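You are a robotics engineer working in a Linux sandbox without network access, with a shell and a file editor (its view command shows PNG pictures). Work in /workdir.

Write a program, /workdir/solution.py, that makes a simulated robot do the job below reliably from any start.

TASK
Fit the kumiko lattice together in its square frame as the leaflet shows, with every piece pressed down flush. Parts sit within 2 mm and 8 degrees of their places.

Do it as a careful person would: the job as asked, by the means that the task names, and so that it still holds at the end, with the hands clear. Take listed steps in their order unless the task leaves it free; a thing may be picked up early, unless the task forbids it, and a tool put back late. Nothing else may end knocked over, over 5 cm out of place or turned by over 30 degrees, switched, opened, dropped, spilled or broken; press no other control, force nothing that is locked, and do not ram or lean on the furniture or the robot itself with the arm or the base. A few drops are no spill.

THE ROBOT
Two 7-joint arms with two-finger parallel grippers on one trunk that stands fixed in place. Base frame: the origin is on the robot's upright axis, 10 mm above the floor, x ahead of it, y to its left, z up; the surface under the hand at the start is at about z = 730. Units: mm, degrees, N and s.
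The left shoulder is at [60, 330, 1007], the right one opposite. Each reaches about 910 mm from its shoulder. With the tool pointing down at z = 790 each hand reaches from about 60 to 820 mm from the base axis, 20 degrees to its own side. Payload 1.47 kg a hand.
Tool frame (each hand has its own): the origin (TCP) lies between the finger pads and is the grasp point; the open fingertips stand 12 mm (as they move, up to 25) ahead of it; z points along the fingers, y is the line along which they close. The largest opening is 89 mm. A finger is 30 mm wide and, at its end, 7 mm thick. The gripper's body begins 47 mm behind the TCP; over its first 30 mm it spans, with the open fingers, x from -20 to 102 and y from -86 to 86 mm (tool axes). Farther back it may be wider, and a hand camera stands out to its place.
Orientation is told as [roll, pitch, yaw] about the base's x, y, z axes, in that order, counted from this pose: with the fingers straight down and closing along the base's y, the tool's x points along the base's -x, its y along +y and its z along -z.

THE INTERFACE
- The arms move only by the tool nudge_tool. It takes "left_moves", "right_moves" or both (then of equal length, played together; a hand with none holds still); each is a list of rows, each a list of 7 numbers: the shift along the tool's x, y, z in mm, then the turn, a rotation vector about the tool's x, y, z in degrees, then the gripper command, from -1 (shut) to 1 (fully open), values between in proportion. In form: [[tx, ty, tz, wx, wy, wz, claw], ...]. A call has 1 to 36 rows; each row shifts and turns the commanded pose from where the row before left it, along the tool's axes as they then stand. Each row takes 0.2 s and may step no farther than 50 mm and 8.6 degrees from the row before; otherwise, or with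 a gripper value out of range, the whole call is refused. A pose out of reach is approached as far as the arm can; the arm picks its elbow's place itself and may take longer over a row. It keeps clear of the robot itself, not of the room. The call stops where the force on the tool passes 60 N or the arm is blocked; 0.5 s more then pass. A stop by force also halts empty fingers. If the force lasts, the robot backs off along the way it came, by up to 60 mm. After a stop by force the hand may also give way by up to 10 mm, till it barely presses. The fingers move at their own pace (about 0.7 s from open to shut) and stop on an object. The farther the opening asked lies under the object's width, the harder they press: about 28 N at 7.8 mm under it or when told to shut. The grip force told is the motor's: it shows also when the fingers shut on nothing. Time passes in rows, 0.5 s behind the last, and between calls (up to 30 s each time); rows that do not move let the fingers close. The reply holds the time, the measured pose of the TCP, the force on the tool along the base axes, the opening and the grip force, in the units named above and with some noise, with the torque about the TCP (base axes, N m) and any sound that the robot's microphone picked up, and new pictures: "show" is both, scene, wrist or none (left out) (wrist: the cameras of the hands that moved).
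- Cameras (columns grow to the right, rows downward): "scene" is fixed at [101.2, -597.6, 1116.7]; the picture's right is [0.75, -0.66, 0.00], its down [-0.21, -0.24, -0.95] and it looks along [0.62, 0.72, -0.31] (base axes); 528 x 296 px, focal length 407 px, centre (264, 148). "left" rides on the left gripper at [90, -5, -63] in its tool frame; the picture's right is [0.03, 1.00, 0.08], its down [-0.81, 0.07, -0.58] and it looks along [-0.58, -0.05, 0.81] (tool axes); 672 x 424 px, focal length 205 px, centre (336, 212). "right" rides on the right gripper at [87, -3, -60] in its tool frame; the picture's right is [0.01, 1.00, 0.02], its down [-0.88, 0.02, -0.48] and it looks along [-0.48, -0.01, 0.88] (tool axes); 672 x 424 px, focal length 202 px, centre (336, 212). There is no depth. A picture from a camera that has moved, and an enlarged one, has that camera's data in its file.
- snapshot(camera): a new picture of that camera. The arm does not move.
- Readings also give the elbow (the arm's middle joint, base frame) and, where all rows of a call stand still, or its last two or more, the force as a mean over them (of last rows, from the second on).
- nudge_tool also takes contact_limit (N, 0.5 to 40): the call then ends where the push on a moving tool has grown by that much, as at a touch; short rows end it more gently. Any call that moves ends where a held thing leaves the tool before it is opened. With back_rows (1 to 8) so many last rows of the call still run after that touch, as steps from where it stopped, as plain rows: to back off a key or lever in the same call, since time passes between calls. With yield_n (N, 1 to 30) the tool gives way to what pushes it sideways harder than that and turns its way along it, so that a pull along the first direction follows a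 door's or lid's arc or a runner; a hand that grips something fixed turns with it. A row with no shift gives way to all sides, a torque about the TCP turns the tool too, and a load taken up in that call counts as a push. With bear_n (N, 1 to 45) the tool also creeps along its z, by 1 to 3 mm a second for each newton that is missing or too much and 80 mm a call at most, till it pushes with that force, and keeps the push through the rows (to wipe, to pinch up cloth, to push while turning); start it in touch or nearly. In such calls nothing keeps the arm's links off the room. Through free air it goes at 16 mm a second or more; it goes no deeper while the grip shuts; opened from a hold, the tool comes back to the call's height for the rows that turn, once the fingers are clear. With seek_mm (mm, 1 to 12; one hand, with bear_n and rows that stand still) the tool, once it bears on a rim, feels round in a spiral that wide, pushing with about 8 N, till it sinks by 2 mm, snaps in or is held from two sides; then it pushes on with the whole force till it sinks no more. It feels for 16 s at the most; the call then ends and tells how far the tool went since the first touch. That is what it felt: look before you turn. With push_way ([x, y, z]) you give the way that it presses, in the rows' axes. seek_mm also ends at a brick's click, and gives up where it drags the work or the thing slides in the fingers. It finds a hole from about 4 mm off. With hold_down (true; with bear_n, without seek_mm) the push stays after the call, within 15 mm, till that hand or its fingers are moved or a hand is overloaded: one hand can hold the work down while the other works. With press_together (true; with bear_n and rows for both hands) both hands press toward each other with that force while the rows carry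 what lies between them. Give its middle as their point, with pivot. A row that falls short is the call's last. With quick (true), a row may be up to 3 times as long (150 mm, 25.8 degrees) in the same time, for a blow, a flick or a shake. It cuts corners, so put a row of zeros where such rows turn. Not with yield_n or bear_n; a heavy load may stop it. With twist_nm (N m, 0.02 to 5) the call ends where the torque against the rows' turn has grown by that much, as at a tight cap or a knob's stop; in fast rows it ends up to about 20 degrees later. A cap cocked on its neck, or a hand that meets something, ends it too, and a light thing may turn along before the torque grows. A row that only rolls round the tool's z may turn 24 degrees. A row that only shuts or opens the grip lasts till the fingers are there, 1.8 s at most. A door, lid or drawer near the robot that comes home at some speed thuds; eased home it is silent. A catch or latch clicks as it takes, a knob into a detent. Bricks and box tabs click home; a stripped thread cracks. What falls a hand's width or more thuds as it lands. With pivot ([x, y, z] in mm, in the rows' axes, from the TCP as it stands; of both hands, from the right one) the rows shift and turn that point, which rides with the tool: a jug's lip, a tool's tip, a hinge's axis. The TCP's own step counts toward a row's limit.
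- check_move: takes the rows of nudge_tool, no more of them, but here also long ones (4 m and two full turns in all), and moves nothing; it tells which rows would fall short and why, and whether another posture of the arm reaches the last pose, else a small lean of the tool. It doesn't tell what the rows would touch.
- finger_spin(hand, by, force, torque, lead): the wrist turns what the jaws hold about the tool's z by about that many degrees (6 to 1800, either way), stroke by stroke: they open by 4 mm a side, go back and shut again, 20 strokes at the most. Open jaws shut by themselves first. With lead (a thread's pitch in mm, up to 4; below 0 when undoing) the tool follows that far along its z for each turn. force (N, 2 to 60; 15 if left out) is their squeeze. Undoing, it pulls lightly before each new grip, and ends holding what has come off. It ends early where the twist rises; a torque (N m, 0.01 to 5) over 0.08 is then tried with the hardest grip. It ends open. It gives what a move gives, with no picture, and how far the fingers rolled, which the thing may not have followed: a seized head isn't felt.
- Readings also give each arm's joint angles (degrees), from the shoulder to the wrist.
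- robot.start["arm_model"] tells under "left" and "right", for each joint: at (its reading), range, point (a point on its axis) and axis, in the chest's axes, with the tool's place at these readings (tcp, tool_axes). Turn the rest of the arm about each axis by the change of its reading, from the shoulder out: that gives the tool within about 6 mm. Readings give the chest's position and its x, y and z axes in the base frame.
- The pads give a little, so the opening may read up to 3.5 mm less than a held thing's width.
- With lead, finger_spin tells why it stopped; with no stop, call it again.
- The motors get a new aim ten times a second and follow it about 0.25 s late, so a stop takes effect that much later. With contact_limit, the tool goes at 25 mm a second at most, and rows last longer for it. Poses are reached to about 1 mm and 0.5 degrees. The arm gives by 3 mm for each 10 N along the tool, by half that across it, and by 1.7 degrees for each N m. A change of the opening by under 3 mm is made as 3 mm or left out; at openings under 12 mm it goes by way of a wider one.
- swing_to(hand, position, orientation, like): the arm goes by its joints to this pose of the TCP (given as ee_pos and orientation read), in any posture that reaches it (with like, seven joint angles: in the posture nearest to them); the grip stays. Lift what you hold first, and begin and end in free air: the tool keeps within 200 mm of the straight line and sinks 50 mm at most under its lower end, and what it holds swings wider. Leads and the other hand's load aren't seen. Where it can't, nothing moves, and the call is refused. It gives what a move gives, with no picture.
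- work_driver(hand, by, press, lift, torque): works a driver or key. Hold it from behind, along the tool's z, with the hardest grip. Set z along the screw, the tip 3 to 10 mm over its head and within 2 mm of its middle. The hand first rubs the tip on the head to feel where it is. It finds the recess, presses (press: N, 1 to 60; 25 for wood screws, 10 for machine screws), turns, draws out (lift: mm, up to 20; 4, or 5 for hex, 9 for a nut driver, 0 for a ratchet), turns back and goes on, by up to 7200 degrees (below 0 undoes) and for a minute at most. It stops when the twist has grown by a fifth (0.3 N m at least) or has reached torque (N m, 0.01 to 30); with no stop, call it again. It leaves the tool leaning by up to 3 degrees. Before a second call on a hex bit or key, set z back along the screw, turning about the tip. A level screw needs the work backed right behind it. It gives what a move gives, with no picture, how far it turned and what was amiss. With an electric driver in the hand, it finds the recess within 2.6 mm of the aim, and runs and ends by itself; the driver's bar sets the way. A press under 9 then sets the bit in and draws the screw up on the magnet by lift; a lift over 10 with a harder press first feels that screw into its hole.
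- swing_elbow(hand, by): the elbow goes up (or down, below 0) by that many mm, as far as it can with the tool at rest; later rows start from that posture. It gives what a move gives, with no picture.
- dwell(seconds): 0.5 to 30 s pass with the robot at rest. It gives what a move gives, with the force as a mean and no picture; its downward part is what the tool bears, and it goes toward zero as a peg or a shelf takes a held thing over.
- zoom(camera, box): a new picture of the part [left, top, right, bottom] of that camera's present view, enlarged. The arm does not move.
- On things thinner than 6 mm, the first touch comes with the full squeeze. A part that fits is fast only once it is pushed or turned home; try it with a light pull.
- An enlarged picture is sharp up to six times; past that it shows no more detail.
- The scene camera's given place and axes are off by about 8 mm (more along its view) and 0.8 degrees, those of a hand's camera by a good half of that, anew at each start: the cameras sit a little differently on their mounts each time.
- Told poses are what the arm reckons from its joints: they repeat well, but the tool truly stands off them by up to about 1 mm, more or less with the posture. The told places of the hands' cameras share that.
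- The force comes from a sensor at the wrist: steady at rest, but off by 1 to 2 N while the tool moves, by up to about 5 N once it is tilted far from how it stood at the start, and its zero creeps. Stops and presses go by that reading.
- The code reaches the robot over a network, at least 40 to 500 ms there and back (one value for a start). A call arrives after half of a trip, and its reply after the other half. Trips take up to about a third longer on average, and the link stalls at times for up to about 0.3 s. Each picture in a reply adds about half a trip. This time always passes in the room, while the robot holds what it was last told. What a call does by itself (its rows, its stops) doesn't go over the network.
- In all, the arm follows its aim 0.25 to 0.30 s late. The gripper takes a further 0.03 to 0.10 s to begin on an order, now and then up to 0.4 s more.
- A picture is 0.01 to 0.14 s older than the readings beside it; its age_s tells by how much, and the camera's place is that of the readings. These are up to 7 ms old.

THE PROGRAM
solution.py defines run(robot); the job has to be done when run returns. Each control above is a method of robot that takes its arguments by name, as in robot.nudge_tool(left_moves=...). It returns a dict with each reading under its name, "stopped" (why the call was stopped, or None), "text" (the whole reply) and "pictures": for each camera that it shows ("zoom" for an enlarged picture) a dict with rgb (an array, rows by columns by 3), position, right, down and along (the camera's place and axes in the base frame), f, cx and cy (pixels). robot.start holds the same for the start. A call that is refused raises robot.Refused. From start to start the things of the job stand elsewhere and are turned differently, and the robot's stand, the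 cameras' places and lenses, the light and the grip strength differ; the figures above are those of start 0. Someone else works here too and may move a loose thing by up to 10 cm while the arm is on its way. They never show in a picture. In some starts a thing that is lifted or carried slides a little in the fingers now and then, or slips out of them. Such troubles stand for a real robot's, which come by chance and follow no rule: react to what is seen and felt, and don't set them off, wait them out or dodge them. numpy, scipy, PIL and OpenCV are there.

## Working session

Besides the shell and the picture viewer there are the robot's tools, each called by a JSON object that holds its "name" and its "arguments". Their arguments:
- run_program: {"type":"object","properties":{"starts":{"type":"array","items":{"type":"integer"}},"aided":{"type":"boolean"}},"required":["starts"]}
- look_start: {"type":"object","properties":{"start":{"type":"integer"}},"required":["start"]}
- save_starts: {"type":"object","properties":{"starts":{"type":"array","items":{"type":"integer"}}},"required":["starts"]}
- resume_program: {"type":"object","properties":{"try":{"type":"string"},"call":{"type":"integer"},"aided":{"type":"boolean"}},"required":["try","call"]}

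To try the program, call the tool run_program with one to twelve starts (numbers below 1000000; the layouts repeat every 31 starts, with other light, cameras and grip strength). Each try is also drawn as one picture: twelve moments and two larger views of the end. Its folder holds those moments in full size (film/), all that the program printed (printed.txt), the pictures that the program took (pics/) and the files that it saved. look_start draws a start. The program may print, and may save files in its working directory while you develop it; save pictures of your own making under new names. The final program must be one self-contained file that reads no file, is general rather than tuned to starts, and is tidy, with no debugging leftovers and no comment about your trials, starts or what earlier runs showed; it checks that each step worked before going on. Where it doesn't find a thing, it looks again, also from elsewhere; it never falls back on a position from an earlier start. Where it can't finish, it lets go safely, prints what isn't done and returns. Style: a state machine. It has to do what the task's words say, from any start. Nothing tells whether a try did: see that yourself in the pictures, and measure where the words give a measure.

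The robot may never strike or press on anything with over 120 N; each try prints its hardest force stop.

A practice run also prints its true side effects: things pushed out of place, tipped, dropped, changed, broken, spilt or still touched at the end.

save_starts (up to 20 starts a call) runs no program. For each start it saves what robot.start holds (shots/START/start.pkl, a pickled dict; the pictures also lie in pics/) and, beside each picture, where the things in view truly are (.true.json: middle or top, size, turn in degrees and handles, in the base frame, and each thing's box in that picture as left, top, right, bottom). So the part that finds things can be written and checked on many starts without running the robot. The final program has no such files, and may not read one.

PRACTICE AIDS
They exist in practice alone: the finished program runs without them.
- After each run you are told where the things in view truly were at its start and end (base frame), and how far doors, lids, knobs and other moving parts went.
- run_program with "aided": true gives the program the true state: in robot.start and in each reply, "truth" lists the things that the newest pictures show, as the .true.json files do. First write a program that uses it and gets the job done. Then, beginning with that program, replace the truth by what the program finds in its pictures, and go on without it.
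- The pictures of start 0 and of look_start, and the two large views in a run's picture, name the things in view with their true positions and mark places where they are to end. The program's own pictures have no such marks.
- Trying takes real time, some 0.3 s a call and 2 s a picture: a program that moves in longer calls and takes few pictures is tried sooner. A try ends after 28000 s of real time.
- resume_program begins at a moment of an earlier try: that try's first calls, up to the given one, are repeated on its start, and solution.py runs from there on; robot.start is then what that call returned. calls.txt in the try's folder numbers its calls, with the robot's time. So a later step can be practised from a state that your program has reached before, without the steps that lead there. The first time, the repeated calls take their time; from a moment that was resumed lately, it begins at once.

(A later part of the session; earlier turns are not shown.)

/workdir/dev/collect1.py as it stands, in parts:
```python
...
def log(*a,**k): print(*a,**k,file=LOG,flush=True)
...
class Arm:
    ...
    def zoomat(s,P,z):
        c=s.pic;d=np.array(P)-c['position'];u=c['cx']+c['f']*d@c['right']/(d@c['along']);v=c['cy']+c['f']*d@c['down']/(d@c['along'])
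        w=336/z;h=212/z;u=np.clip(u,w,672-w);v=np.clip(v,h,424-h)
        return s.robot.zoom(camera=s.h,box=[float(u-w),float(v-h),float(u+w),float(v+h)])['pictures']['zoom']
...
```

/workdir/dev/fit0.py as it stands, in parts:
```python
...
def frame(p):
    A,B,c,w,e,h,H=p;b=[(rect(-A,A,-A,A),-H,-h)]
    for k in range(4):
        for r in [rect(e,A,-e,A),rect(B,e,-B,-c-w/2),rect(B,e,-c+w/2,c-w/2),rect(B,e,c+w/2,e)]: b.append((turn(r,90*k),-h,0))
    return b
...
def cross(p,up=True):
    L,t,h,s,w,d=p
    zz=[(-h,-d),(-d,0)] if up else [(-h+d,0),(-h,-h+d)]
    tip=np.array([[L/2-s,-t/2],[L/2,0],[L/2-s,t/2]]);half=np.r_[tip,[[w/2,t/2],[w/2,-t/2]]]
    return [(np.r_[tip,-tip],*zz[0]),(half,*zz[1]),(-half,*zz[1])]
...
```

View /workdir/view/a.png

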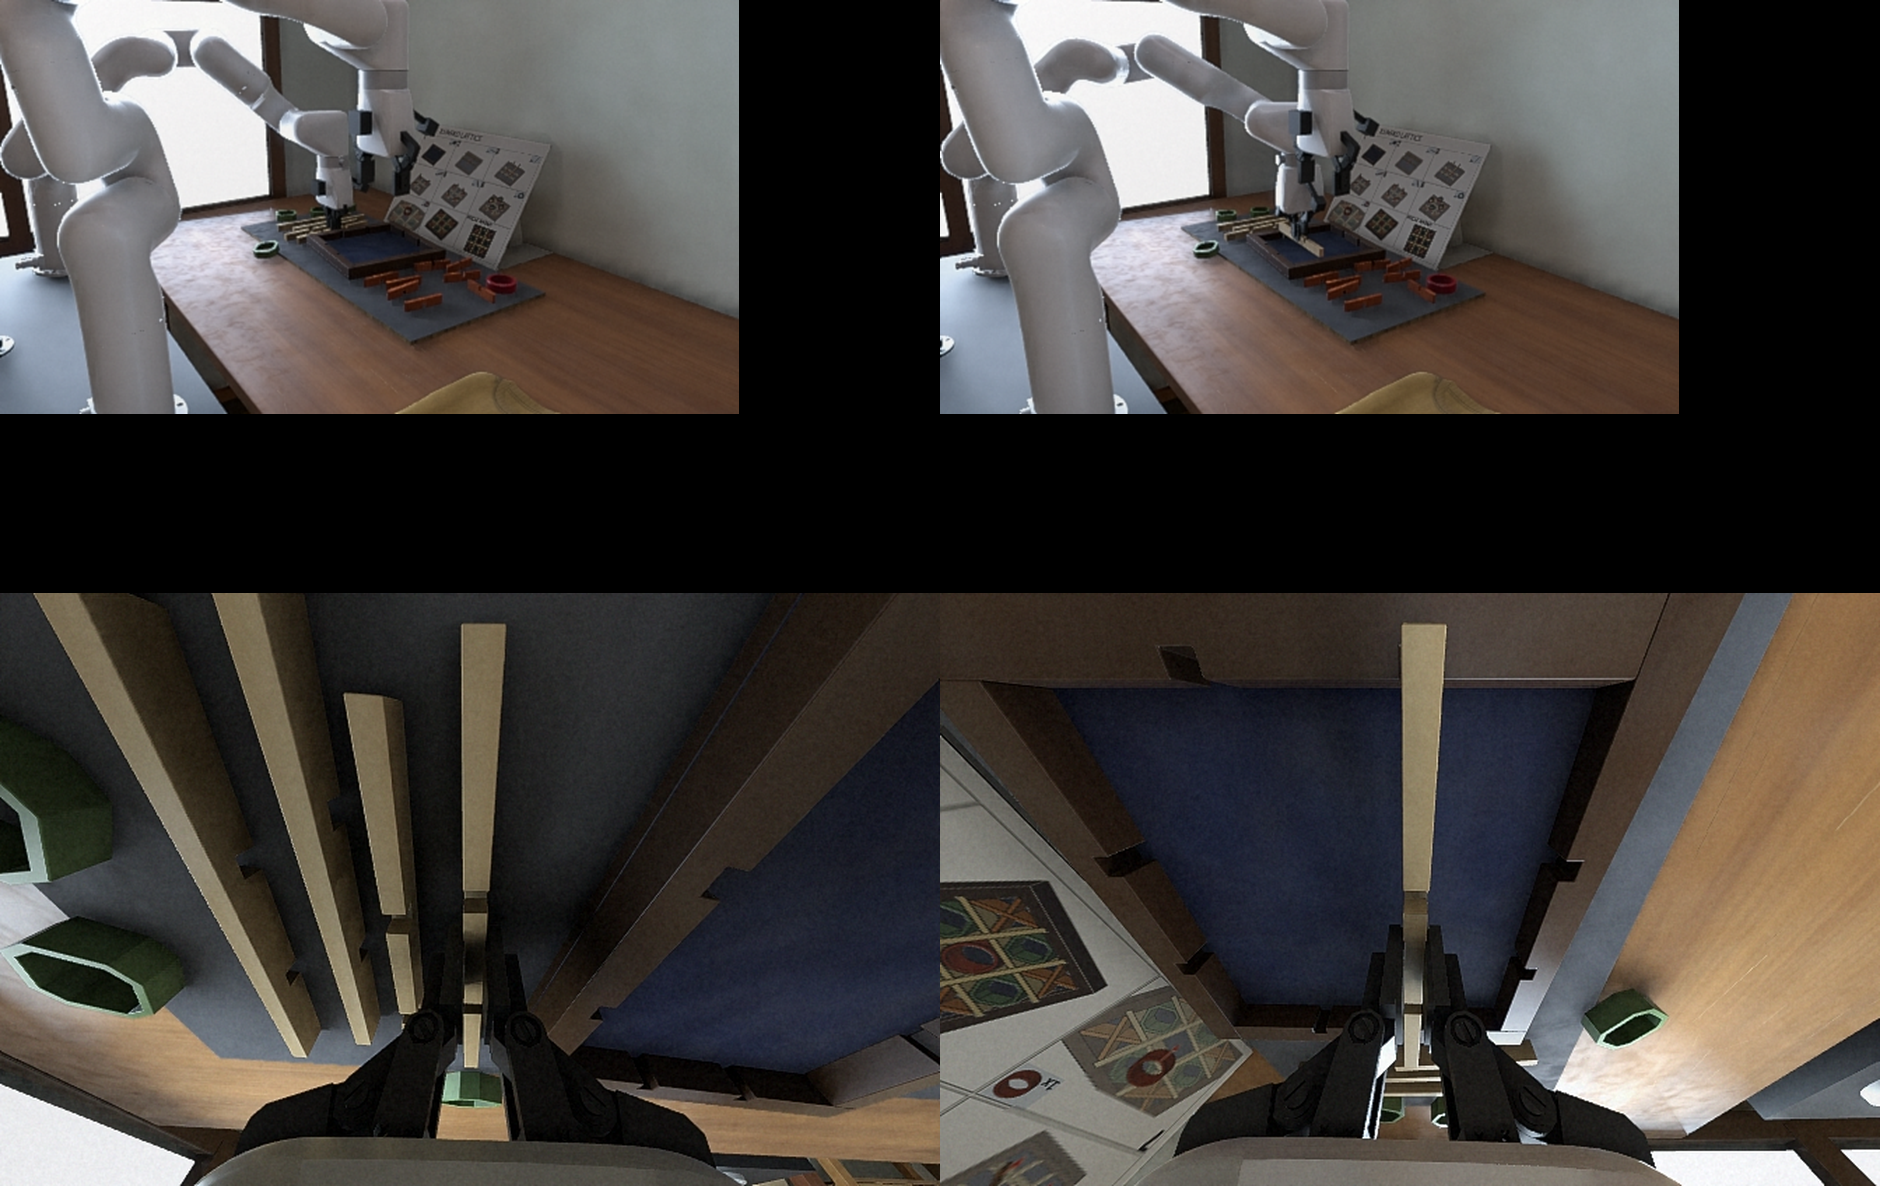

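```bash
mkdir -p /workdir/src && cd /workdir && cat > src/a_geometry.py <<'E'
"""Fit the kumiko lattice together in its frame.

The hand cameras are calibrated on the empty frame and the loose pieces are
surveyed. Each piece is then fetched, lined up over its place by eye, let in by
touch and pressed flush, in the leaflet's order. Job is the state machine.
"""
import itertools
from collections import namedtuple

import cv2
import numpy as np
from scipy.optimize import least_squares
from scipy.spatial.transform import Rotation

# The kit's proportions, in kit units. The size of a unit is measured on the frame.
FRAME_OUT, FRAME_IN, FRAME_SIDE, FRAME_HEIGHT = 103.0, 86.16, 22.5, 26.0
PITCH, SLOT_WIDTH, SLOT_END, HEIGHT = 60.0, 8.75, 92.5, 16.0
BAR_LENGTH, BAR_WIDTH, BAR_NOTCH = 183.76, 8.04, 8.65
CROSS_LENGTH, CROSS_WIDTH, CROSS_NOTCH = 71.83, 6.1, 6.9
DIAMOND_OUT, DIAMOND_IN = (25.6, 7.15), (21.25, 5.32)
RING_OUT, RING_IN = 25.4, 20.0

# The gripper, in mm.
FULL_OPENING, FINGER_WIDTH, FINGER_END = 88.8, 30.0, 7.0

UP = np.array([0.0, 0.0, 1.0])


# ---------------------------------------------------------------- geometry

class Pose:
    """A rigid transform. `a @ b` chains poses, or maps points out of a's axes."""

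    def __init__(self, R=np.eye(3), t=(0, 0, 0)):
        self.R, self.t = np.asarray(R, float), np.asarray(t, float)

    def __matmul__(self, other):
        if isinstance(other, Pose):
            return Pose(self.R @ other.R, self.R @ other.t + self.t)
        return np.asarray(other) @ self.R.T + self.t

    @staticmethod
    def of(six):
        return Pose(Rotation.from_rotvec(six[3:], degrees=True).as_matrix(), six[:3])

    def six(self):
        return np.r_[self.t, Rotation.from_matrix(self.R).as_rotvec(degrees=True)]

    def inv(self):
        return Pose(self.R.T, -self.t @ self.R)

    def shifted(self, by):
        return Pose(self.R, self.t + by)

    def yaw(self):
        return np.degrees(np.arctan2(self.R[1, 0], self.R[0, 0]))

    def tilt(self):
        return np.degrees(np.arccos(np.clip(self.R[2, 2], -1, 1)))


def shift(x=0.0, y=0.0, z=0.0):
    return Pose(t=(x, y, z))


def turn(x=0.0, y=0.0, z=0.0):
    return Pose(cv2.Rodrigues(np.radians([x, y, z]))[0])


def wrap(angle, period=360.0):
    return (angle + period / 2) % period - period / 2


def norm(vectors):
    return np.linalg.norm(vectors, axis=-1)


def direction(vectors):
    return vectors / (norm(vectors)[..., None] + 1e-9)


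def dot(a, b):
    return (a * b).sum(-1)


def rectangle(x0, x1, y0, y1):
    return np.array([[x0, y0], [x1, y0], [x1, y1], [x0, y1]], float)


def turned(polygon, angle):
    return polygon @ turn(z=angle).R[:2, :2].T


class Shape:
    """A solid made of convex prisms (polygon, bottom, top), with points on its edges."""

    def __init__(self, prisms, scale=1.0, roll=0):
        R = turn(x=roll).R
        self.planes = np.zeros((len(prisms), max(len(p[0]) for p in prisms) + 2, 4))
        self.planes[..., 3] = 1
        self.corners, edges = [], []
        for planes, (polygon, bottom, top) in zip(self.planes, prisms):
            low, high = (np.c_[polygon, np.full(len(polygon), z)] * scale @ R.T for z in (bottom, top))
            sides, up = direction(np.cross(low - np.roll(low, 1, 0), R[:, 2])), R[:, 2]
            normals = np.r_[sides, [up, -up]]
            planes[:len(normals)] = np.c_[normals, dot(normals, np.r_[low, high[:1], low[:1]])]
            self.corners.append(np.r_[low, high])
            for i, side in enumerate(sides):
                edges += [self._along(high[i - 1], high[i], side, up),
                          self._along(low[i - 1], low[i], side, -up),
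                          self._along(low[i - 1], high[i - 1], side, sides[i - 1])]
        self.vertices = np.concatenate(self.corners)
        self.low, self.high = self.vertices.min(0), self.vertices.max(0)
        edges = np.concatenate(edges)
        point, _, a, b = edges.transpose(1, 0, 2)
        on_a, on_b = (direction(m * dot(a, b)[:, None] - n) for m, n in ((a, b), (b, a)))
        seam = self.contains(point + 0.05 * a + 0.3 * on_a) | self.contains(point + 0.05 * b + 0.3 * on_b)
        point -= 0.07 * (a + b) * (1 - dot(a, b))[:, None]
        self.edges = edges[~seam]

    @staticmethod
    def _along(start, end, face_a, face_b):
        length = norm(end - start)
        count = max(1, int(0.8 * length ** 0.7))
        share = (0.6 + (np.arange(count) + 0.5) / count * (length - 1.2)) / length
        points = start + share[:, None] * (end - start)
        return np.stack(np.broadcast_arrays(points, direction(end - start), face_a, face_b), 1)

    def distance(self, points):
        """How far the points lie outside the solid's faces; negative within it."""
        return (self.planes[..., :3] @ points.T - self.planes[..., 3:]).max(1).min(0)

    def contains(self, points):
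        inside = ((points > self.low) & (points < self.high)).all(1)
        inside[inside] = self.distance(points[inside]) < 0
        return inside

    def hides(self, points, eye):
        rays = eye - points + 1e-7
        a, b = (self.low - points) / rays, (self.high - points) / rays
        hit = np.minimum(a, b).max(1).clip(0) < np.maximum(a, b).min(1).clip(None, 1)
        slope = self.planes[..., :3] @ rays[hit].T + 1e-9
        cut = (self.planes[..., 3:] - self.planes[..., :3] @ points[hit].T) / slope
        hit[hit] = (np.where(slope < 0, cut, 0).max(1) < np.where(slope > 0, cut, 1).min(1)).any(0)
        return hit


def frame_prisms():
    near, far = PITCH / 2 - SLOT_WIDTH / 2, PITCH / 2 + SLOT_WIDTH / 2
    rail = [rectangle(SLOT_END, FRAME_OUT, -SLOT_END, FRAME_OUT)]
    rail += [rectangle(FRAME_IN, SLOT_END, *span) for span in ((-FRAME_IN, -far), (-near, near), (far, SLOT_END))]
    floor = rectangle(-FRAME_OUT, FRAME_OUT, -FRAME_OUT, FRAME_OUT), HEIGHT / 2 - FRAME_SIDE, -HEIGHT / 2
    return [floor] + [(turned(part, 90 * k), -HEIGHT / 2, HEIGHT / 2) for k in range(4) for part in rail]


def strip_prisms(outline, teeth):
    return [(outline, -HEIGHT / 2, -0.2)] + [(tooth, -0.2, HEIGHT / 2) for tooth in teeth]


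def bar_prisms():
    end, near, far = BAR_LENGTH / 2, PITCH / 2 - BAR_NOTCH / 2, PITCH / 2 + BAR_NOTCH / 2
    parts = [rectangle(*span, -BAR_WIDTH / 2, BAR_WIDTH / 2)
             for span in ((-end, end), (-end, -far), (-near, near), (far, end))]
    return strip_prisms(parts[0], parts[1:])


def cross_prisms():
    end, side, notch = CROSS_LENGTH / 2, CROSS_WIDTH / 2, CROSS_NOTCH / 2
    arm = np.array([[end - side, -side], [end, 0], [end - side, side], [notch, side], [notch, -side]])
    return strip_prisms(np.r_[arm[:3], -arm[:3]], [arm, -arm])


def hoop_prisms(outer, inner, repeats):
    outer, inner = (np.concatenate([turned(np.array(part), 360 * k / repeats) for k in range(repeats)])
                    for part in (outer, inner))
    return [(np.array([inner[k - 1], outer[k - 1], outer[k], inner[k]]), -HEIGHT / 2, HEIGHT / 2)
            for k in range(len(outer))]


PRISMS = {
    "frame": frame_prisms(),
    "bar": bar_prisms(),
    "cross": cross_prisms(),
    "diamond": hoop_prisms(*([(a, -b), (a, b)] for a, b in (DIAMOND_OUT, DIAMOND_IN)), 4),
    "ring": hoop_prisms([(RING_OUT, 0)], [(RING_IN, 0)], 48),
}


def fingertip(opening):
    """How far the fingertips stand ahead of the TCP; they swing on an arc."""
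    return np.sqrt(55.0 ** 2 - (opening / 2 - 9.0) ** 2) - 30.1


def gripper_shape(opening):
    """The parts of the gripper that get in its camera's way, in tool axes."""
    y, tip = opening / 2, fingertip(opening)
    side = [(rectangle(-17, 17, y - 0.2, y + 9), tip - 45, tip + 2),
            (rectangle(-17, 17, y + 3, y + 19), tip - 70, tip - 9),
            (rectangle(-22, 22, y + 3, y + 32), tip - 75, tip - 42),
            (rectangle(-22, 22, 8, 66 + y / 2), -90, tip - 62)]
    body = rectangle(-42, 42, -70, 70), -200, -66
    return Shape([body] + side + [(-polygon, bottom, top) for polygon, bottom, top in side])


class Body:
    """A shape at a pose. A strip's stance is its roll: notch up, sideways or down."""

    def __init__(self, kind, shape, pose, stance=0):
        self.kind, self.shape, self.pose, self.stance = kind, shape, pose, stance

    def outline(self):
        return cv2.convexHull((self.pose @ self.shape.vertices)[:, :2].astype(np.float32))[:, 0]
E
cat > src/b_vision.py <<'E'


# ------------------------------------------------------------------ vision

def sample(image, pixels, outside=None):
    flat = pixels.astype(np.float32).reshape(len(pixels), -1, 2)
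    border = cv2.BORDER_REPLICATE if outside is None else cv2.BORDER_CONSTANT
    values = cv2.remap(image, flat, None, cv2.INTER_LINEAR, borderMode=border, borderValue=(outside or 0,) * 3)
    return values.reshape(pixels.shape[:-1] + image.shape[2:])


def chroma(linear):
    """Redness and blueness of linear colours, as log ratios to green."""
    logs = np.log(linear + 0.002)
    return logs[..., ::2] - logs[..., 1:2]


class View:
    """A hand camera's picture, with the camera's pose and the gripper in front of it."""

    def __init__(self, picture, mount, gripper):
        self.image = cv2.GaussianBlur((picture["rgb"].astype(np.float32) / 255) ** 2.2, (0, 0), 0.8)
        axes = np.array([picture[name] for name in ("right", "down", "along")]).T
        self.told = Pose(Rotation.from_matrix(axes).as_matrix(), picture["position"])
        self.pose, self.gripper = self.told @ mount, gripper
        self.focal, self.centre = picture["f"], np.array([picture["cx"], picture["cy"]]) - 0.5
        self.size = np.array(self.image.shape[1::-1])

    def project(self, points):
        local = self.pose.inv() @ points
        return local[..., :2] / np.maximum(local[..., 2:], 1.0) * self.focal + self.centre

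    def sees(self, points, bodies=()):
        pixels = self.project(points)
        seen = ((pixels > 4) & (pixels < self.size - 5)).all(1)
        for body in (self.gripper, *bodies):
            into = body.pose.inv()
            seen[seen] = ~body.shape.hides(into @ points[seen], into @ self.pose.t)
        return seen

    def mask(self, bodies):
        mask = np.zeros(self.image.shape[:2], np.uint8)
        for body in bodies:
            for corners in body.shape.corners:
                pixels = self.project(body.pose @ corners).clip(-9999, 9999)
                cv2.fillConvexPoly(mask, cv2.convexHull(pixels.round().astype(np.int32)), 1)
        return mask > 0

    def colours_at(self, points, hidden_by=()):
        """The linear colours at a grid of points; NaN where they are out of sight."""
        image = self.image.copy()
        image[self.mask([self.gripper, *hidden_by])] = np.nan
        return sample(image, self.project(points), np.nan)


def visible_edges(view, body, bodies):
    """Points, directions and weights of the body's edges that stand free in the view."""
    point, along, a, b = (body.shape.edges @ body.pose.R.T).transpose(1, 0, 2)
    point = point + body.pose.t
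    to_eye = direction(view.pose.t - point)
    facing = np.sort([dot(a, to_eye), dot(b, to_eye)], 0)
    crease = facing[0] > 0
    keep = (facing[1] > 0) & ~(crease & ((dot(a, b) > 0.9) | (facing[0] < 0.07)))
    keep[keep] = view.sees((point + 0.15 * (a + b))[keep], bodies)
    for other in bodies:
        if other is not body:
            into = other.pose.inv()
            for probe in (point + 1.3 * a - 0.8 * b, point + 1.3 * b - 0.8 * a):
                keep[keep] = ~other.shape.contains(into @ probe[keep])
    return point[keep], along[keep], np.where(crease, 0.5, 1.0)[keep]


def edge_candidates(view, pixels, across, reach):
    """Offsets along `across` and strengths (0 to 1) of the picture's edges near the pixels."""
    offsets = np.arange(-reach - 1.5, reach + 1.6, 0.5)
    along = across[:, None, ::-1] * (1, -1)
    line = pixels[:, None] + offsets[:, None] * across[:, None]
    rows = np.array([sample(view.image, line + k * along) for k in (-1.5, 0, 1.5)])
    profile = rows.mean(0)
    slope = norm(profile[:, 4:] - profile[:, :-4])
    before, here, after = slope[:, :-2], slope[:, 1:-1], slope[:, 2:]
    place = offsets[3:-3] + (0.25 * (before - after) / np.minimum(before - 2 * here + after, -1e-9)).clip(-1, 1)
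    tone = 255 * rows ** (1 / 2.2)
    contrast = norm((tone[:, :, 6:] - tone[:, :, :-6]).mean(0)) - norm(tone[2] - tone[0])[:, 3:-3]
    contrast = np.where((here >= before) & (here > after), (contrast - 2).clip(0), 0)
    best = np.argsort(-contrast, 1)[:, :4]
    contrast = np.take_along_axis(contrast, best, 1)
    return np.take_along_axis(place, best, 1), contrast / (contrast + 10)


Match = namedtuple("Match", "support count")


def fit(views, group, others, spread, rounds=3):
    """Move the bodies of `group`, as one, till their edges lie on edges in the views.

    `spread` is how far off they may be: shift and turn in the first body's axes.
    Returns the share of their visible edges that the pictures bear out.
    """
    spread, total = np.array(spread, float), np.zeros(6)
    scatter = np.random.default_rng(0).normal(size=(96, 6)) * (np.arange(96) > 0)[:, None]
    match = Match(0.0, 0)
    for doubt in (1.0, 0.5, 0.0)[-rounds:]:
        anchor, found = group[0].pose, []
        for view, body in itertools.product(views, group):
            point, along, weight = visible_edges(view, body, [*group, *others])
            if not len(point):
                continue
            pixels = view.project(point)
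            across = direction(view.project(point + 0.1 * along) - pixels)[:, ::-1] * (1, -1)
            rate = np.stack([dot(view.project(point + 0.01 * axis) - pixels, across) for axis in anchor.R.T], 1) / 0.01
            jacobian = np.c_[rate, np.radians(np.cross(anchor.inv() @ point, rate))] * spread
            noise = np.hypot(0.5, 0.15 * norm(rate))[:, None]
            reach = min(45, 3 + round(2.5 * doubt * np.percentile(norm(jacobian), 75)))
            place, strength = edge_candidates(view, pixels, across, reach)
            found.append((jacobian / noise, place / noise, strength, weight))
        if not found:
            return Match(0.0, 0)
        jacobian, place, strength, weight = (np.concatenate(part).astype(np.float32) for part in zip(*found))
        steps = scatter * doubt if doubt else scatter[:1]
        products = (jacobian[:, :, None] * jacobian[:, None]).reshape(-1, 36)
        for blur in (0.5, 0.4, 0.3, 0.2, 0.15, 0.1, 0.05, 0, 0, 0):
            width = np.hypot(1 + 2 * blur, blur * doubt * norm(jacobian))[:, None]
            miss = (place - (steps.astype(np.float32) @ jacobian.T)[..., None]) / width
            agreement = strength * np.exp(-0.5 * np.minimum(miss ** 2, 50))
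            pull = 0.2 * agreement * weight[:, None] / width ** 2
            normal = (pull.sum(2) @ products).reshape(-1, 6, 6) + np.eye(6)
            steps = np.linalg.solve(normal, (dot(pull, place) @ jacobian - total)[..., None])[..., 0]
        score = agreement.max(2) @ weight
        best = np.argmax(0.3 * score - 0.5 * norm(steps + total) ** 2)
        total += steps[best]
        move = anchor @ Pose.of(steps[best] * spread) @ anchor.inv()
        for body in group:
            body.pose = move @ body.pose
        match = Match(float(score[best] / weight.sum()), len(weight))
    return match


class Grid:
    """A top view's raster: rows run along the base's x, columns along its y."""

    def __init__(self, low, high, step):
        self.low, self.step = np.array(low, float), step
        self.xy = np.stack(np.meshgrid(*(np.arange(a, b, step) for a, b in zip(low, high)), indexing="ij"), -1)

    def at_height(self, z):
        return np.dstack([self.xy, np.full(self.xy.shape[:2], z)])

    def paint(self, image, points, value):
        cells = ((points[:, :2] - self.low) / self.step * 16).round().astype(np.int32)
        cv2.fillConvexPoly(image, cv2.convexHull(cells[:, ::-1].copy()), value, cv2.LINE_AA, 4)


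def spot_frame(view, unit, top, heights=(0,)):
    """The frame's rough pose, from its blue floor inside a brown rail."""
    grid, best = Grid((330, -420), (1000, 420), 3.0), (-np.inf, None)
    patch = Grid((-150, -150), (151, 151), 3.0).xy / unit
    for z in top + np.array(heights):
        colour = chroma(view.colours_at(grid.at_height(z)))
        blueness = colour[..., 1] - colour[..., 0]
        blueness = np.nan_to_num(np.tanh(blueness))
        for yaw in range(-45, 45, 3):
            radius = abs(turned(patch, -yaw)).max(-1)
            floor, rail = radius < FRAME_IN - 4, (radius > FRAME_IN) & (radius < FRAME_OUT)
            rim, around = floor & (radius > FRAME_IN - 24), (radius > FRAME_OUT + 2) & (radius < FRAME_OUT + 12)
            kernel = sum(gain * zone / zone.sum() for gain, zone in ((1, floor), (1, rim), (1, around), (-3, rail)))
            score = cv2.filter2D(blueness, -1, kernel, borderType=cv2.BORDER_CONSTANT)
            if score.max() > best[0]:
                x, y = grid.xy.reshape(-1, 2)[score.argmax()]
                best = score.max(), shift(x, y, z - unit * HEIGHT / 2) @ turn(z=yaw)
    return best[1]
E
cat > dev/lib.py <<'E'
import glob,pickle,time,sys,json
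src=''.join(open(f).read() for f in sorted(glob.glob('/workdir/src/[a-y]_*.py')))
open('/tmp/all_src.py','w').write(src)
exec(compile(src,'/tmp/all_src.py','exec'))
np.set_printoptions(precision=2,suppress=True,linewidth=200)
def rgb8(v): return (255*v.image**(1/2.2)).clip(0,255).astype(np.uint8)[:,:,::-1].copy()
def draw(v,bodies,sc=1,others=()):
    im=cv2.resize(rgb8(v),None,fx=sc,fy=sc,interpolation=cv2.INTER_CUBIC)
    m=cv2.resize(v.mask([v.gripper]).astype(np.uint8),None,fx=sc,fy=sc)
    cv2.drawContours(im,cv2.findContours(m,cv2.RETR_LIST,cv2.CHAIN_APPROX_SIMPLE)[0],-1,(255,128,0),1)
    for b in bodies:
        p=visible_edges(v,b,[*bodies,*others])[0]
        if len(p):
            for q in (v.project(p)+.5)*sc-.5: cv2.circle(im,tuple((q*16).astype(int)),10,(255,255,0),-1,cv2.LINE_AA,4)
    return im[::-1,::-1]
def mont(ims,out='/workdir/view/a.png',cols=3,sc=1):
    ims=[cv2.resize(np.ascontiguousarray(i),None,fx=sc,fy=sc,interpolation=cv2.INTER_AREA) for i in ims]
    while len(ims)%cols: ims.append(ims[0]*0)
    cv2.imwrite(out,np.vstack([np.hstack(ims[i:i+cols]) for i in range(0,len(ims),cols)]))
def recview(r,mount=Pose()): return View(r['pic'],mount,Body('gripper',gripper_shape(r['open']),Pose(r['R'],r['p'])))
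E
cat > dev/u1.py <<'E'
from lib import *
sh=Shape(PRISMS['frame'],1.11);print(len(sh.edges))
ims=[];out={}
for s in (3,4,5,10,11,62):
    d=pickle.load(open(f'/workdir/runs/008_start{s}/rec.pkl','rb'));print(s,d['truth'][0]['centre'],d['truth'][0]['yaw'],d['truth'][0]['size'])
    out[s]=[]
    for r in d['rec']:
        if r['tag']!='cal': continue
        v=recview(r);t=time.time()
        b=Body('frame',sh,spot_frame(v,1.11,775,range(-40,41,10)));p0=b.pose;t1=time.time()
        m=fit([v],[b],[],(4,4,8,.7,.7,2));m2=fit([v],[b],[],(2,2,3,.7,.7,1),2)
        print('  ',r['hand'],p0.six()[[0,1,2,5]],b.pose.six(),'%.2f %.2f %d'%(m.support,m2.support,m.count),'%.1f %.1f'%(t1-t,time.time()-t1))
        out[s].append((r['hand'],v.told.six(),(v.told.inv()@b.pose).six()))
        if s==5: ims.append(draw(v,[b]))
mont(ims[:6],sc=.9);pickle.dump(out,open('cal.pkl','wb'))
E
cd dev && python3 u1.py
```

```text
620
3 [641.0, -27.0, 770.0] -90.0 [214.0, 214.0, 27.0]
   left [636.   -24.   746.12   0.  ] [636.96 -23.74 751.1    0.33   0.31  -0.04] 0.49 0.49 448 1.0 0.1
   left [639.   -27.   756.12   0.  ] [637.95 -24.18 761.87   0.17   0.43  -0.08] 0.60 0.60 387 0.9 0.1
   left [642.   -21.   756.12   0.  ] [642.1  -15.99 761.58   0.49   0.22  -0.11] 0.59 0.59 431 1.0 0.1
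   left [636.   -33.   756.12   0.  ] [637.31 -33.   760.53  -0.31   0.32  -0.14] 0.57 0.58 441 1.0 0.1
   right [645.   -24.   746.12   0.  ] [643.98 -24.72 754.9    0.02  -0.36   0.83] 0.48 0.48 448 1.0 0.1
   right [645.   -27.   756.12   3.  ] [642.58 -24.23 765.22  -0.14  -0.32   0.79] 0.59 0.59 375 1.0 0.1
   right [639.   -30.   756.12   0.  ] [638.61 -29.94 762.24   0.36   0.01   0.78] 0.57 0.57 390 1.0 0.1
   right [645.   -24.   756.12   3.  ] [644.67 -21.85 762.32  -0.3   -0.08   0.84] 0.56 0.56 406 1.0 0.1
4 [644.0, -77.0, 768.0] -91.0 [243.0, 243.0, 31.0]
   left [645.   -78.   796.12  -3.  ] [644.74 -74.95 800.09   0.08   0.22  -1.07] 0.49 0.49 445 1.0 0.1
   left [642.   -81.   786.12   0.  ] [645.09 -75.32 791.18   0.05   0.08  -1.06] 0.57 0.57 375 1.0 0.1
   left [645.   -87.   776.12  -3.  ] [646.42 -85.46 791.56  -0.05   0.06  -1.04] 0.53 0.53 438 0.9 0.1
   left [642.   -72.   786.12  -3.  ] [643.31 -70.2  792.63  -0.19   0.03  -1.08] 0.58 0.57 395 0.9 0.1
   right [651.   -75.   786.12   0.  ] [650.45 -72.58 793.07   0.16  -0.04  -0.41] 0.46 0.46 444 0.9 0.1
   right [651.   -78.   776.12   3.  ] [650.26 -72.95 783.96   0.12  -0.1   -0.43] 0.51 0.51 383 0.9 0.1
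   right [642.   -63.   776.12   0.  ] [642.13 -64.52 782.92   0.11   0.26  -0.55] 0.52 0.52 425 0.9 0.1
   right [648.   -87.   776.12   0.  ] [649.73 -83.2  784.27  -0.08  -0.28  -0.52] 0.49 0.49 403 1.0 0.1
5 [670.0, -8.0, 758.0] -89.0 [222.0, 222.0, 28.0]
   left [663.   -12.   746.12   0.  ] [664.45 -10.64 750.83  -0.07  -0.08   0.78] 0.63 0.63 448 0.9 0.1
   left [666.   -15.   746.12   3.  ] [663.66 -10.02 755.49  -0.19  -0.25   0.73] 0.66 0.66 383 1.0 0.1
   left [666.     0.   746.12   0.  ] [665.38   2.02 757.41  -0.23   0.06   0.81] 0.63 0.63 420 1.0 0.1
   left [669.   -15.   746.12   0.  ] [669.68 -16.63 756.58   0.01  -0.33   0.77] 0.66 0.66 422 0.9 0.1
   right [672.    -9.   746.12   0.  ] [673.6   -7.47 756.38   0.    -0.02   0.27] 0.58 0.58 448 1.0 0.1
   right [672.   -12.   756.12   0.  ] [673.31  -7.55 761.33   0.01  -0.07   0.26] 0.63 0.63 390 1.0 0.1
   right [669.    -6.   746.12   0.  ] [670.39  -5.96 758.46  -0.1   -0.13   0.31] 0.58 0.59 392 0.9 0.1
   right [672.   -12.   746.12   0.  ] [673.28  -9.32 759.4   -0.07   0.02   0.29] 0.65 0.65 419 1.0 0.1
10 [715.0, -76.0, 754.0] -97.0 [246.0, 246.0, 31.0]
   left [717.   -75.   766.12  -6.  ] [718.13 -73.92 774.84   0.03  -0.66  -6.55] 0.58 0.58 443 0.9 0.1
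   left [714.   -78.   756.12  -3.  ] [716.73 -74.18 764.05   0.04  -0.74  -6.55] 0.60 0.60 333 1.0 0.1
   left [711.   -81.   756.12  -6.  ] [713.04 -78.89 766.31  -0.55  -0.24  -6.57] 0.63 0.64 295 1.0 0.1
   left [708.   -66.   756.12  -6.  ] [710.81 -68.6  766.11   0.55  -0.33  -6.56] 0.61 0.61 391 0.9 0.1
   right [714.   -81.   766.12  -6.  ] [715.3  -79.9  776.45   0.04  -0.55  -6.29] 0.54 0.54 448 1.0 0.1
   right [714.   -84.   756.12  -3.  ] [714.34 -79.34 765.61  -0.02  -0.51  -6.27] 0.58 0.58 352 1.0 0.1
   right [717.   -72.   756.12  -6.  ] [718.51 -72.91 768.49   0.37  -0.03  -6.35] 0.58 0.58 384 1.0 0.1
   right [708.   -84.   756.12  -6.  ] [710.24 -80.77 768.59  -0.21  -0.38  -6.28] 0.58 0.58 398 1.0 0.1
11 [701.0, 70.0, 753.0] -91.0 [227.0, 227.0, 29.0]
   left [699.    75.   746.12  -3.  ] [697.77  74.82 753.87   0.5    0.09  -1.2 ] 0.54 0.54 448 1.0 0.1
   left [696.    72.   746.12   0.  ] [697.23  72.94 755.17   0.48  -0.1   -1.22] 0.58 0.58 385 1.0 0.1
   left [702.    75.   746.12  -3.  ] [703.12  76.29 756.78   0.13  -0.66  -1.44] 0.59 0.59 384 1.0 0.1
   left [696.    69.   746.12  -3.  ] [696.79  68.46 755.46   0.26   0.32  -1.36] 0.55 0.55 422 1.0 0.1
   right [702.    75.   746.12  -3.  ] [702.49  74.7  749.86   0.12   0.13  -1.55] 0.58 0.58 448 1.0 0.1
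   right [702.    72.   746.12   0.  ] [701.76  74.34 751.26   0.13  -0.24  -1.54] 0.62 0.62 388 1.0 0.1
   right [696.    69.   746.12  -3.  ] [697.18  68.78 751.37   0.16   0.12  -1.64] 0.62 0.62 429 1.0 0.1
   right [702.    72.   736.12  -3.  ] [704.15  73.54 750.99  -0.11  -0.28  -1.58] 0.62 0.62 421 1.0 0.1
62 [692.0, 75.0, 755.0] -90.0 [246.0, 246.0, 31.0]
   left [687.    78.   776.12   0.  ] [686.36  77.18 781.64   0.25   0.15  -0.46] 0.53 0.53 445 1.0 0.1
   left [687.    72.   766.12   3.  ] [686.61  77.08 770.86   0.11   0.05  -0.42] 0.56 0.56 382 1.0 0.1
   left [693.    69.   766.12  -3.  ] [692.42  73.3  774.63   0.05   0.08  -0.47] 0.59 0.59 377 1.0 0.1
   left [684.    78.   766.12   0.  ] [686.19  77.29 774.27   0.02   0.1   -0.48] 0.58 0.58 419 1.0 0.1
   right [690.    75.   776.12   0.  ] [690.56  75.66 778.56   0.02  -0.12  -0.15] 0.55 0.55 445 1.0 0.1
   right [690.    75.   756.12   0.  ] [690.38  75.76 767.69  -0.04  -0.24  -0.11] 0.57 0.57 350 1.0 0.1
   right [687.    75.   756.12  -3.  ] [688.52  77.68 770.42   0.23  -0.12  -0.1 ] 0.54 0.55 316 1.0 0.1
   right [687.    72.   756.12   0.  ] [688.71  72.13 770.28  -0.17  -0.11  -0.12] 0.60 0.60 384 1.0 0.1
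```

View /workdir/view/a.png

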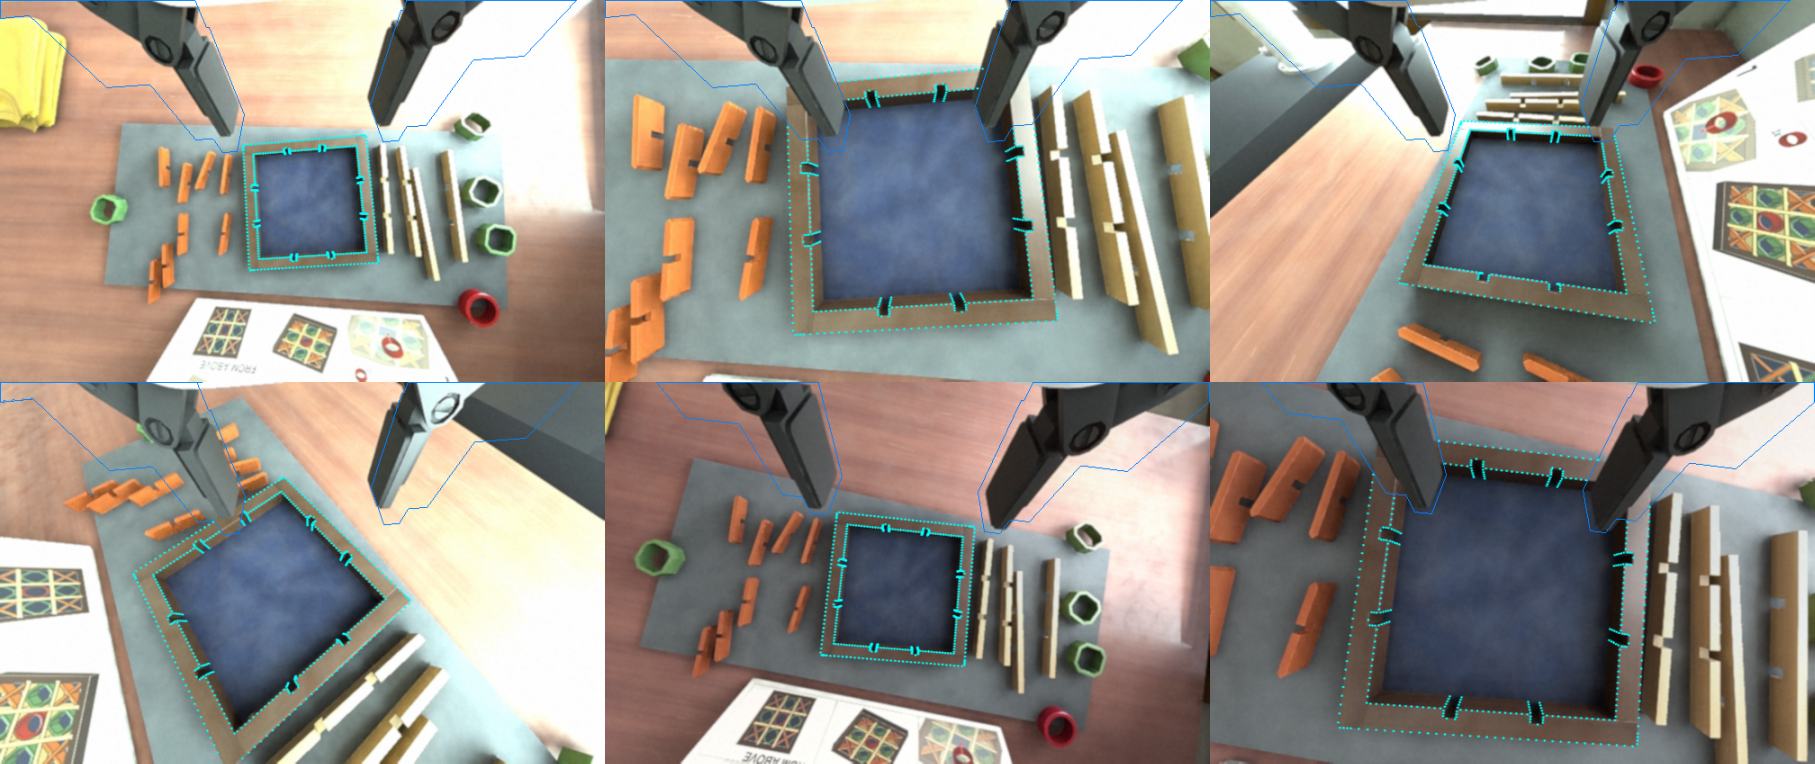

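```bash
cd /workdir && cat >> src/b_vision.py <<'E'


def calibrate(sightings):
    """Solve for the kit's unit, the frame's pose and each camera's seat on its hand.

    A sighting is (hand index, the camera's told pose, the frame in camera axes and kit units).
    Also returns how far, in mm, each sighting misses the solution.
    """
    def unpack(x):
        return x[0], shift(*x[1:4]) @ turn(z=x[4]), [Pose.of(x[5:11]), Pose.of(x[11:17])]

    def misses(x):
        unit, frame, mounts = unpack(x)
        return np.array([(frame.inv() @ told @ mounts[hand] @ Pose(seen.R, seen.t * unit)).six()
                         for hand, told, seen in sightings])

    def residuals(x):
        return np.r_[(misses(x) / np.repeat([0.4, 0.12], 3)).ravel(), x[5:] / np.repeat([6, 0.6, 6, 0.6], 3)]

    _, told, seen = sightings[0]
    first = told @ Pose(seen.R, seen.t * USUAL_UNIT)
    x = least_squares(residuals, np.r_[USUAL_UNIT, first.t, first.yaw(), np.zeros(12)], x_scale="jac").x
    return (*unpack(x), norm(misses(x)[:, :3]))
E
sed -i 's/^RING_OUT, RING_IN = 25.4, 20.0/RING_OUT, RING_IN = 25.4, 20.0\nUSUAL_UNIT = 1.11/' src/a_geometry.py
cat > dev/u2.py <<'E'
from lib import *
cal=pickle.load(open('cal.pkl','rb'));out={}
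for s,L in cal.items():
    S=[]
    for h,t,b in L:
        b=Pose.of(b);S.append((h=='right',Pose.of(t),Pose(b.R,b.t/1.11)))
    u,fr,mo,mi=calibrate(S)
    d=pickle.load(open(f'/workdir/runs/008_start{s}/rec.pkl','rb'));T=d['truth']
    print(s,'size %.1f'%(u*206),T[0]['size'][0],fr.six()[[0,1,5]],T[0]['centre'][:2],'top %.1f'%(fr.t[2]+8*u),T[0]['foot_top_z'],mi)
    out[s]=(u,fr.six(),[m.six() for m in mo])
    for hi,h in enumerate(('left','right')):
        print('    ',mo[hi].six())
        for tag in('survey','finger'):
          for r in [r for r in d['rec'] if r['hand']==h and r['tag']==tag][:2]:
            v=recview(r,mo[hi]);y=r['open']/2;tip=fingertip(r['open']);g=v.gripper
            v.gripper=Body('g',g.shape,g.pose.shifted(UP*999))
            p=rectangle(-15,15,y,y+7);b=Body('f',Shape([(p,-22,0),(-p,-22,0)]),g.pose@shift(z=tip));p0=b.pose
            m=fit([v],[b],[],(1.5,1.5,1.5,.01,.01,.01))
            print('          ',r['open'],'%.1f'%tip,(p0.inv()@b.pose).t,'%.2f'%m.support,end='')
        print()
pickle.dump(out,open('cal2.pkl','wb'))
E
cd dev && python3 u2.py
```

```text
3 size 213.6 214.0 [640.72 -26.45   0.49] [641.0, -27.0] top 783.6 [757.0, 784.0] [0.24 0.13 0.09 0.17 0.35 0.05 0.17 0.35]
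     [ 1.47 -1.19 -2.62  0.43  0.23 -0.56]
           88.8 12.0 [ 0.42 -0.34 -1.32] 0.38           88.8 12.0 [ 0.47  0.08 -1.5 ] 0.36           60.0 20.7 [ 0.17 -0.14 -1.21] 0.32           24.8 24.8 [ 0.4  -0.09 -1.15] 0.36
     [ 2.14  0.33  0.44 -0.34 -0.13  0.29]
           88.8 12.0 [ 0.37  0.15 -0.91] 0.37           88.8 12.0 [ 0.53  0.01 -1.17] 0.37           60.0 20.7 [-0.1  -0.08 -0.89] 0.34           24.8 24.8 [ 0.12  0.03 -1.37] 0.26
4 size 243.5 243.0 [644.36 -76.65  -0.67] [644.0, -77.0] top 783.1 [753.0, 784.0] [0.24 0.3  0.25 0.37 0.13 0.21 0.33 0.32]
     [ 2.22 -0.22  8.73  0.09  0.1  -0.39]
           88.8 12.0 [ 0.7   0.23 -0.75] 0.38           88.8 12.0 [ 0.8  -0.22 -1.05] 0.34           60.1 20.7 [-0.05 -0.26 -0.8 ] 0.21           24.8 24.8 [ 0.14 -0.31 -0.89] 0.32
     [ 3.52  6.08  1.71 -0.11  0.12  0.26]
           88.8 12.0 [ 0.77  0.23 -1.27] 0.34           88.8 12.0 [ 0.31  0.1  -1.44] 0.35           60.1 20.7 [ 0.21 -0.01 -1.04] 0.24           24.8 24.8 [ 0.17  0.06 -1.42] 0.25
5 size 221.2 222.0 [669.95  -7.3    0.7 ] [670.0, -8.0] top 772.1 [744.0, 772.0] [0.23 0.29 0.32 0.41 0.18 0.25 0.35 0.43]
     [-2.83 -6.3  -3.08 -0.2  -0.16  0.03]
           88.8 12.0 [ 0.47  0.61 -1.81] 0.42           88.8 12.0 [ 0.58  0.05 -1.64] 0.43           60.0 20.7 [ 0.27 -0.18 -1.26] 0.42           24.8 24.8 [ 0.23  0.15 -1.21] 0.31
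     [-0.38  3.18  3.21 -0.03  0.05 -0.43]
           88.8 12.0 [ 0.32 -0.38 -2.13] 0.37           88.8 12.0 [ 0.36 -0.67 -2.01] 0.36           60.0 20.7 [ 0.14 -0.18 -1.69] 0.29           24.8 24.8 [ 1.02 -0.26 -0.15] 0.21
10 size 246.2 246.0 [715.15 -76.16  -6.62] [715.0, -76.0] top 768.8 [739.0, 770.0] [0.12 0.25 0.32 0.28 0.45 0.22 0.31 0.29]
     [ 1.99  1.43 -6.56 -0.66 -0.04  0.03]
           88.7 12.0 [ 1.1  -0.18 -0.86] 0.36           88.7 12.0 [ 0.64  0.58 -0.98] 0.36           60.0 20.7 [ 0.23 -0.16 -0.09] 0.32           24.8 24.8 [ 0.62 -0.21 -1.09] 0.36
     [-2.86 -1.13 -5.27 -0.49 -0.05  0.28]
           88.7 12.0 [ 0.63  0.06 -0.92] 0.34           88.7 12.0 [ 0.14 -0.5  -1.  ] 0.36           60.0 20.7 [ 0.05  0.21 -0.62] 0.31           24.8 24.8 [ 0.39  0.21 -1.05] 0.36
11 size 226.6 227.0 [701.02  70.58  -1.49] [701.0, 70.0] top 767.8 [739.0, 768.0] [0.43 0.28 0.2  0.25 0.13 0.23 0.27 0.34]
     [ 1.21 -3.09 -3.   -0.04  0.44  0.36]
           88.7 12.0 [ 0.93  0.38 -1.45] 0.40           88.7 12.0 [ 0.96  1.28 -1.5 ] 0.39           60.0 20.7 [-0.19  0.57 -0.68] 0.35           24.9 24.8 [ 0.14  0.54 -0.91] 0.41
     [ 3.06  0.92 -6.34 -0.14  0.14 -0.06]
           88.7 12.0 [ 0.65 -0.32 -1.42] 0.40           88.7 12.0 [ 1.19 -0.34 -1.33] 0.40           60.0 20.7 [ 0.3  -0.09 -1.17] 0.34           24.9 24.8 [ 0.1  -0.06 -1.11] 0.31
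62 size 246.5 246.0 [691.28  75.65  -0.04] [692.0, 75.0] top 769.2 [739.0, 770.0] [0.23 0.3  0.18 0.2  0.22 0.15 0.27 0.2 ]
     [ 1.05 -4.54 -0.75  0.05  0.2  -0.38]
           88.8 12.0 [ 0.21 -0.08 -1.31] 0.39           88.8 12.0 [ 0.55  0.19 -1.66] 0.40           60.0 20.7 [ 0.6   0.06 -0.94] 0.24           24.8 24.8 [-0.11  0.09 -1.44] 0.24
     [-0.   -0.93 -3.74 -0.2  -0.01 -0.09]
           88.8 12.0 [ 0.29  0.38 -1.18] 0.39           88.8 12.0 [-0.08  0.02 -0.87] 0.37           60.0 20.7 [ 0.16  0.24 -0.88] 0.28           24.8 24.8 [ 0.32  0.28 -0.77] 0.21
```

```bash
cd /workdir && sed -i 's/ \*\* 2) - 30.1/ ** 2) - 30.8/' src/a_geometry.py && cat >> dev/lib.py <<'E'
KN={'long bar':'bar','cross piece':'cross','green diamond':'diamond'}
def truth_bodies(T,u):
    out=[]
    for x in T[1:]:
        k=KN.get(x['name'],'ring' if 'ring' in x['name'] else None)
        if k is None: continue
        st=180 if x['tilt']>90 and k in('bar','cross') else 0
        out.append(Body(k,Shape(PRISMS[k],u,st),shift(*x['centre'])@turn(z=x['yaw']),st))
    return out
E
cat > dev/u3.py <<'E'
from lib import *
cal=pickle.load(open('cal2.pkl','rb'))
for s,(u,fr,mo) in cal.items():
    d=pickle.load(open(f'/workdir/runs/008_start{s}/rec.pkl','rb'));T=d['truth'];mo=[Pose.of(m) for m in mo]
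    F=Body('frame',Shape(PRISMS['frame'],u),Pose.of(fr));B=truth_bodies(T,u)
    for hi,h in enumerate(('left','right')):
        V=[recview(r,mo[hi]) for r in d['rec'] if r['hand']==h]
        v=V[0];col={}
        for b in B:
            m=fit([v],[b],[F]+[o for o in B if o is not b],(1.5,1.5,1,3,3,1))
            p,_,a,c=b.shape.edges.transpose(1,0,2);k=c[:,2]>.9;P=b.pose@(p[k]-2.3*a[k]+.3*c[k]);P=P[v.sees(P,B)]
            if len(P): col.setdefault(b.kind,[]).append(np.median(sample(v.image,v.project(P)),0))
        for n,P in dict(mat=[(130,y,-20) for y in range(-100,100,10)],rail=[(95*u,y,8) for y in range(-100,100,10)],floor=[(0,y,-8) for y in range(-60,60,10)],table=[(-200,y,-29) for y in range(-400,-250,10)],table2=[(x,-450,-29) for x in range(0,150,10)]).items():
            col[n]=[np.median(sample(v.image,v.project(F.pose@np.array(P,float))),0)]
        m=col['mat'][0];print(s,h[0],'mat',chroma(m),'%.2f'%m[1],end=' | ')
        for n,c in col.items():
            if n=='mat': continue
            c=np.array(c);ch=np.c_[chroma(c)-chroma(m),np.log(c[:,1]/m[1])];print(n[:3],np.median(ch,0).round(1),end=' ')
        print()
E
cd dev && python3 u3.py
```

```text
3 l mat [0.01 0.02] 0.07 | bar [ 0.3 -0.6  1.7] cro [ 1.  -1.5  0.5] dia [-0.3 -0.6  1. ] rai [ 0.5 -0.5 -0.3] flo [-0.2  0.5 -0.5] tab [ 0.8 -0.2  0.5] tab [ 0.9 -0.1 -0.3] 
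3 r mat [ 0.01 -0.  ] 0.08 | bar [ 0.3 -0.6  1.5] cro [ 1.1 -1.4  0.6] dia [-0.2 -0.6  0.9] rai [ 0.6 -0.4 -0.3] flo [-0.2  0.5 -0.5] tab [ 0.8 -0.2  0.7] tab [ 1.  -0.  -0.1] 
4 l mat [ 0.6  -0.37] 0.02 | bar [-0.2 -0.3  2.5] cro [ 0.5 -0.4  1.7] dia [-0.9 -0.2  1.9] rai [-0.  0. -0.] flo [-0.8  0.7 -0. ] tab [ 0.2 -0.7  1.8] tab [ 0.3 -0.8  1.5] 
4 r mat [ 0.81 -0.24] 0.02 | bar [-0.2 -0.3  2.4] cro [ 0.6 -0.3  1.5] dia [-1.  -0.3  1.8] rai [ 0.  0. -0.] flo [-0.8  0.7 -0.2] tab [ 0.3 -0.7  1.7] tab [ 0.3 -0.7  1.3] 
5 l mat [-0.28 -0.03] 0.23 | bar [ 0.3 -0.   1.4] cro [ 1.1 -1.1  0.5] dia [-0.2 -0.6  1.3] rai [ 0.5 -0.5 -0.2] flo [-0.1  0.6 -0.4] tab [ 0.9 -0.3  0.4] tab [ 0.9 -0.4  0.3] 
5 r mat [-0.11  0.04] 0.10 | bar [ 0.2 -0.3  2. ] cro [ 1.3 -0.8  0.3] dia [-0.3 -0.6  1.5] rai [ 0.6 -0.3 -0.3] flo [-0.2  0.5 -0.5] tab [ 0.9 -0.2  0.3] tab [ 0.9 -0.2  0.2] 
10 l mat [ 0.67 -0.56] 0.04 | bar [-0.4 -0.   2.9] cro [ 0.5 -0.6  1.2] dia [-1.  -0.1  2.5] rai [ 0.  0. -0.] flo [-0.9  1.3 -0. ] tab [ 0.1 -0.8  1.3] tab [ 0.2 -1.   0.9] 
10 r mat [ 0.56 -0.57] 0.04 | bar [-0.3 -0.   2.9] cro [ 0.4 -0.5  1.3] dia [-0.9 -0.1  2.2] rai [-0.  0.  0.] flo [-0.7  1.2 -0.1] tab [ 0.1 -0.7  1.5] tab [ 0.2 -0.8  1. ] 
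11 l mat [ 0.1  -0.04] 0.02 | bar [ 0.4 -0.6  2.5] cro [ 1.1 -1.4  1.8] dia [-0.3 -0.5  1.7] rai [ 0.6 -0.4  0. ] flo [-0.3  0.7  0.3] tab [ 0.6 -1.1  1.8] tab [ 0.6 -1.3  1.2] 
11 r mat [-0.03 -0.2 ] 0.06 | bar [ 0.3 -0.5  2.3] cro [ 1.1 -1.3  1.5] dia [-0.3 -0.5  1.5] rai [ 0.6 -0.4  0. ] flo [-0.3  0.7  0.2] tab [ 0.5 -1.   1.5] tab [ 0.6 -1.2  1. ] 
62 l mat [ 0.5 -0.1] 0.03 | bar [-0.4 -0.5  2.7] cro [ 0.4 -1.1  1.6] dia [-0.8 -0.3  2.2] rai [ 0.  0. -0.] flo [-0.9  0.6 -0.1] tab [ 0.1 -0.3  1.2] tab [ 0.2 -0.3  1.1] 
62 r mat [ 0.61 -0.36] 0.04 | bar [-0.4 -0.4  2.7] cro [ 0.3 -1.1  1.6] dia [-0.9 -0.3  2.1] rai [-0. -0.  0.] flo [-0.9  0.6 -0. ] tab [ 0.  -0.3  1.6] tab [ 0.1 -0.3  1.3] 
```

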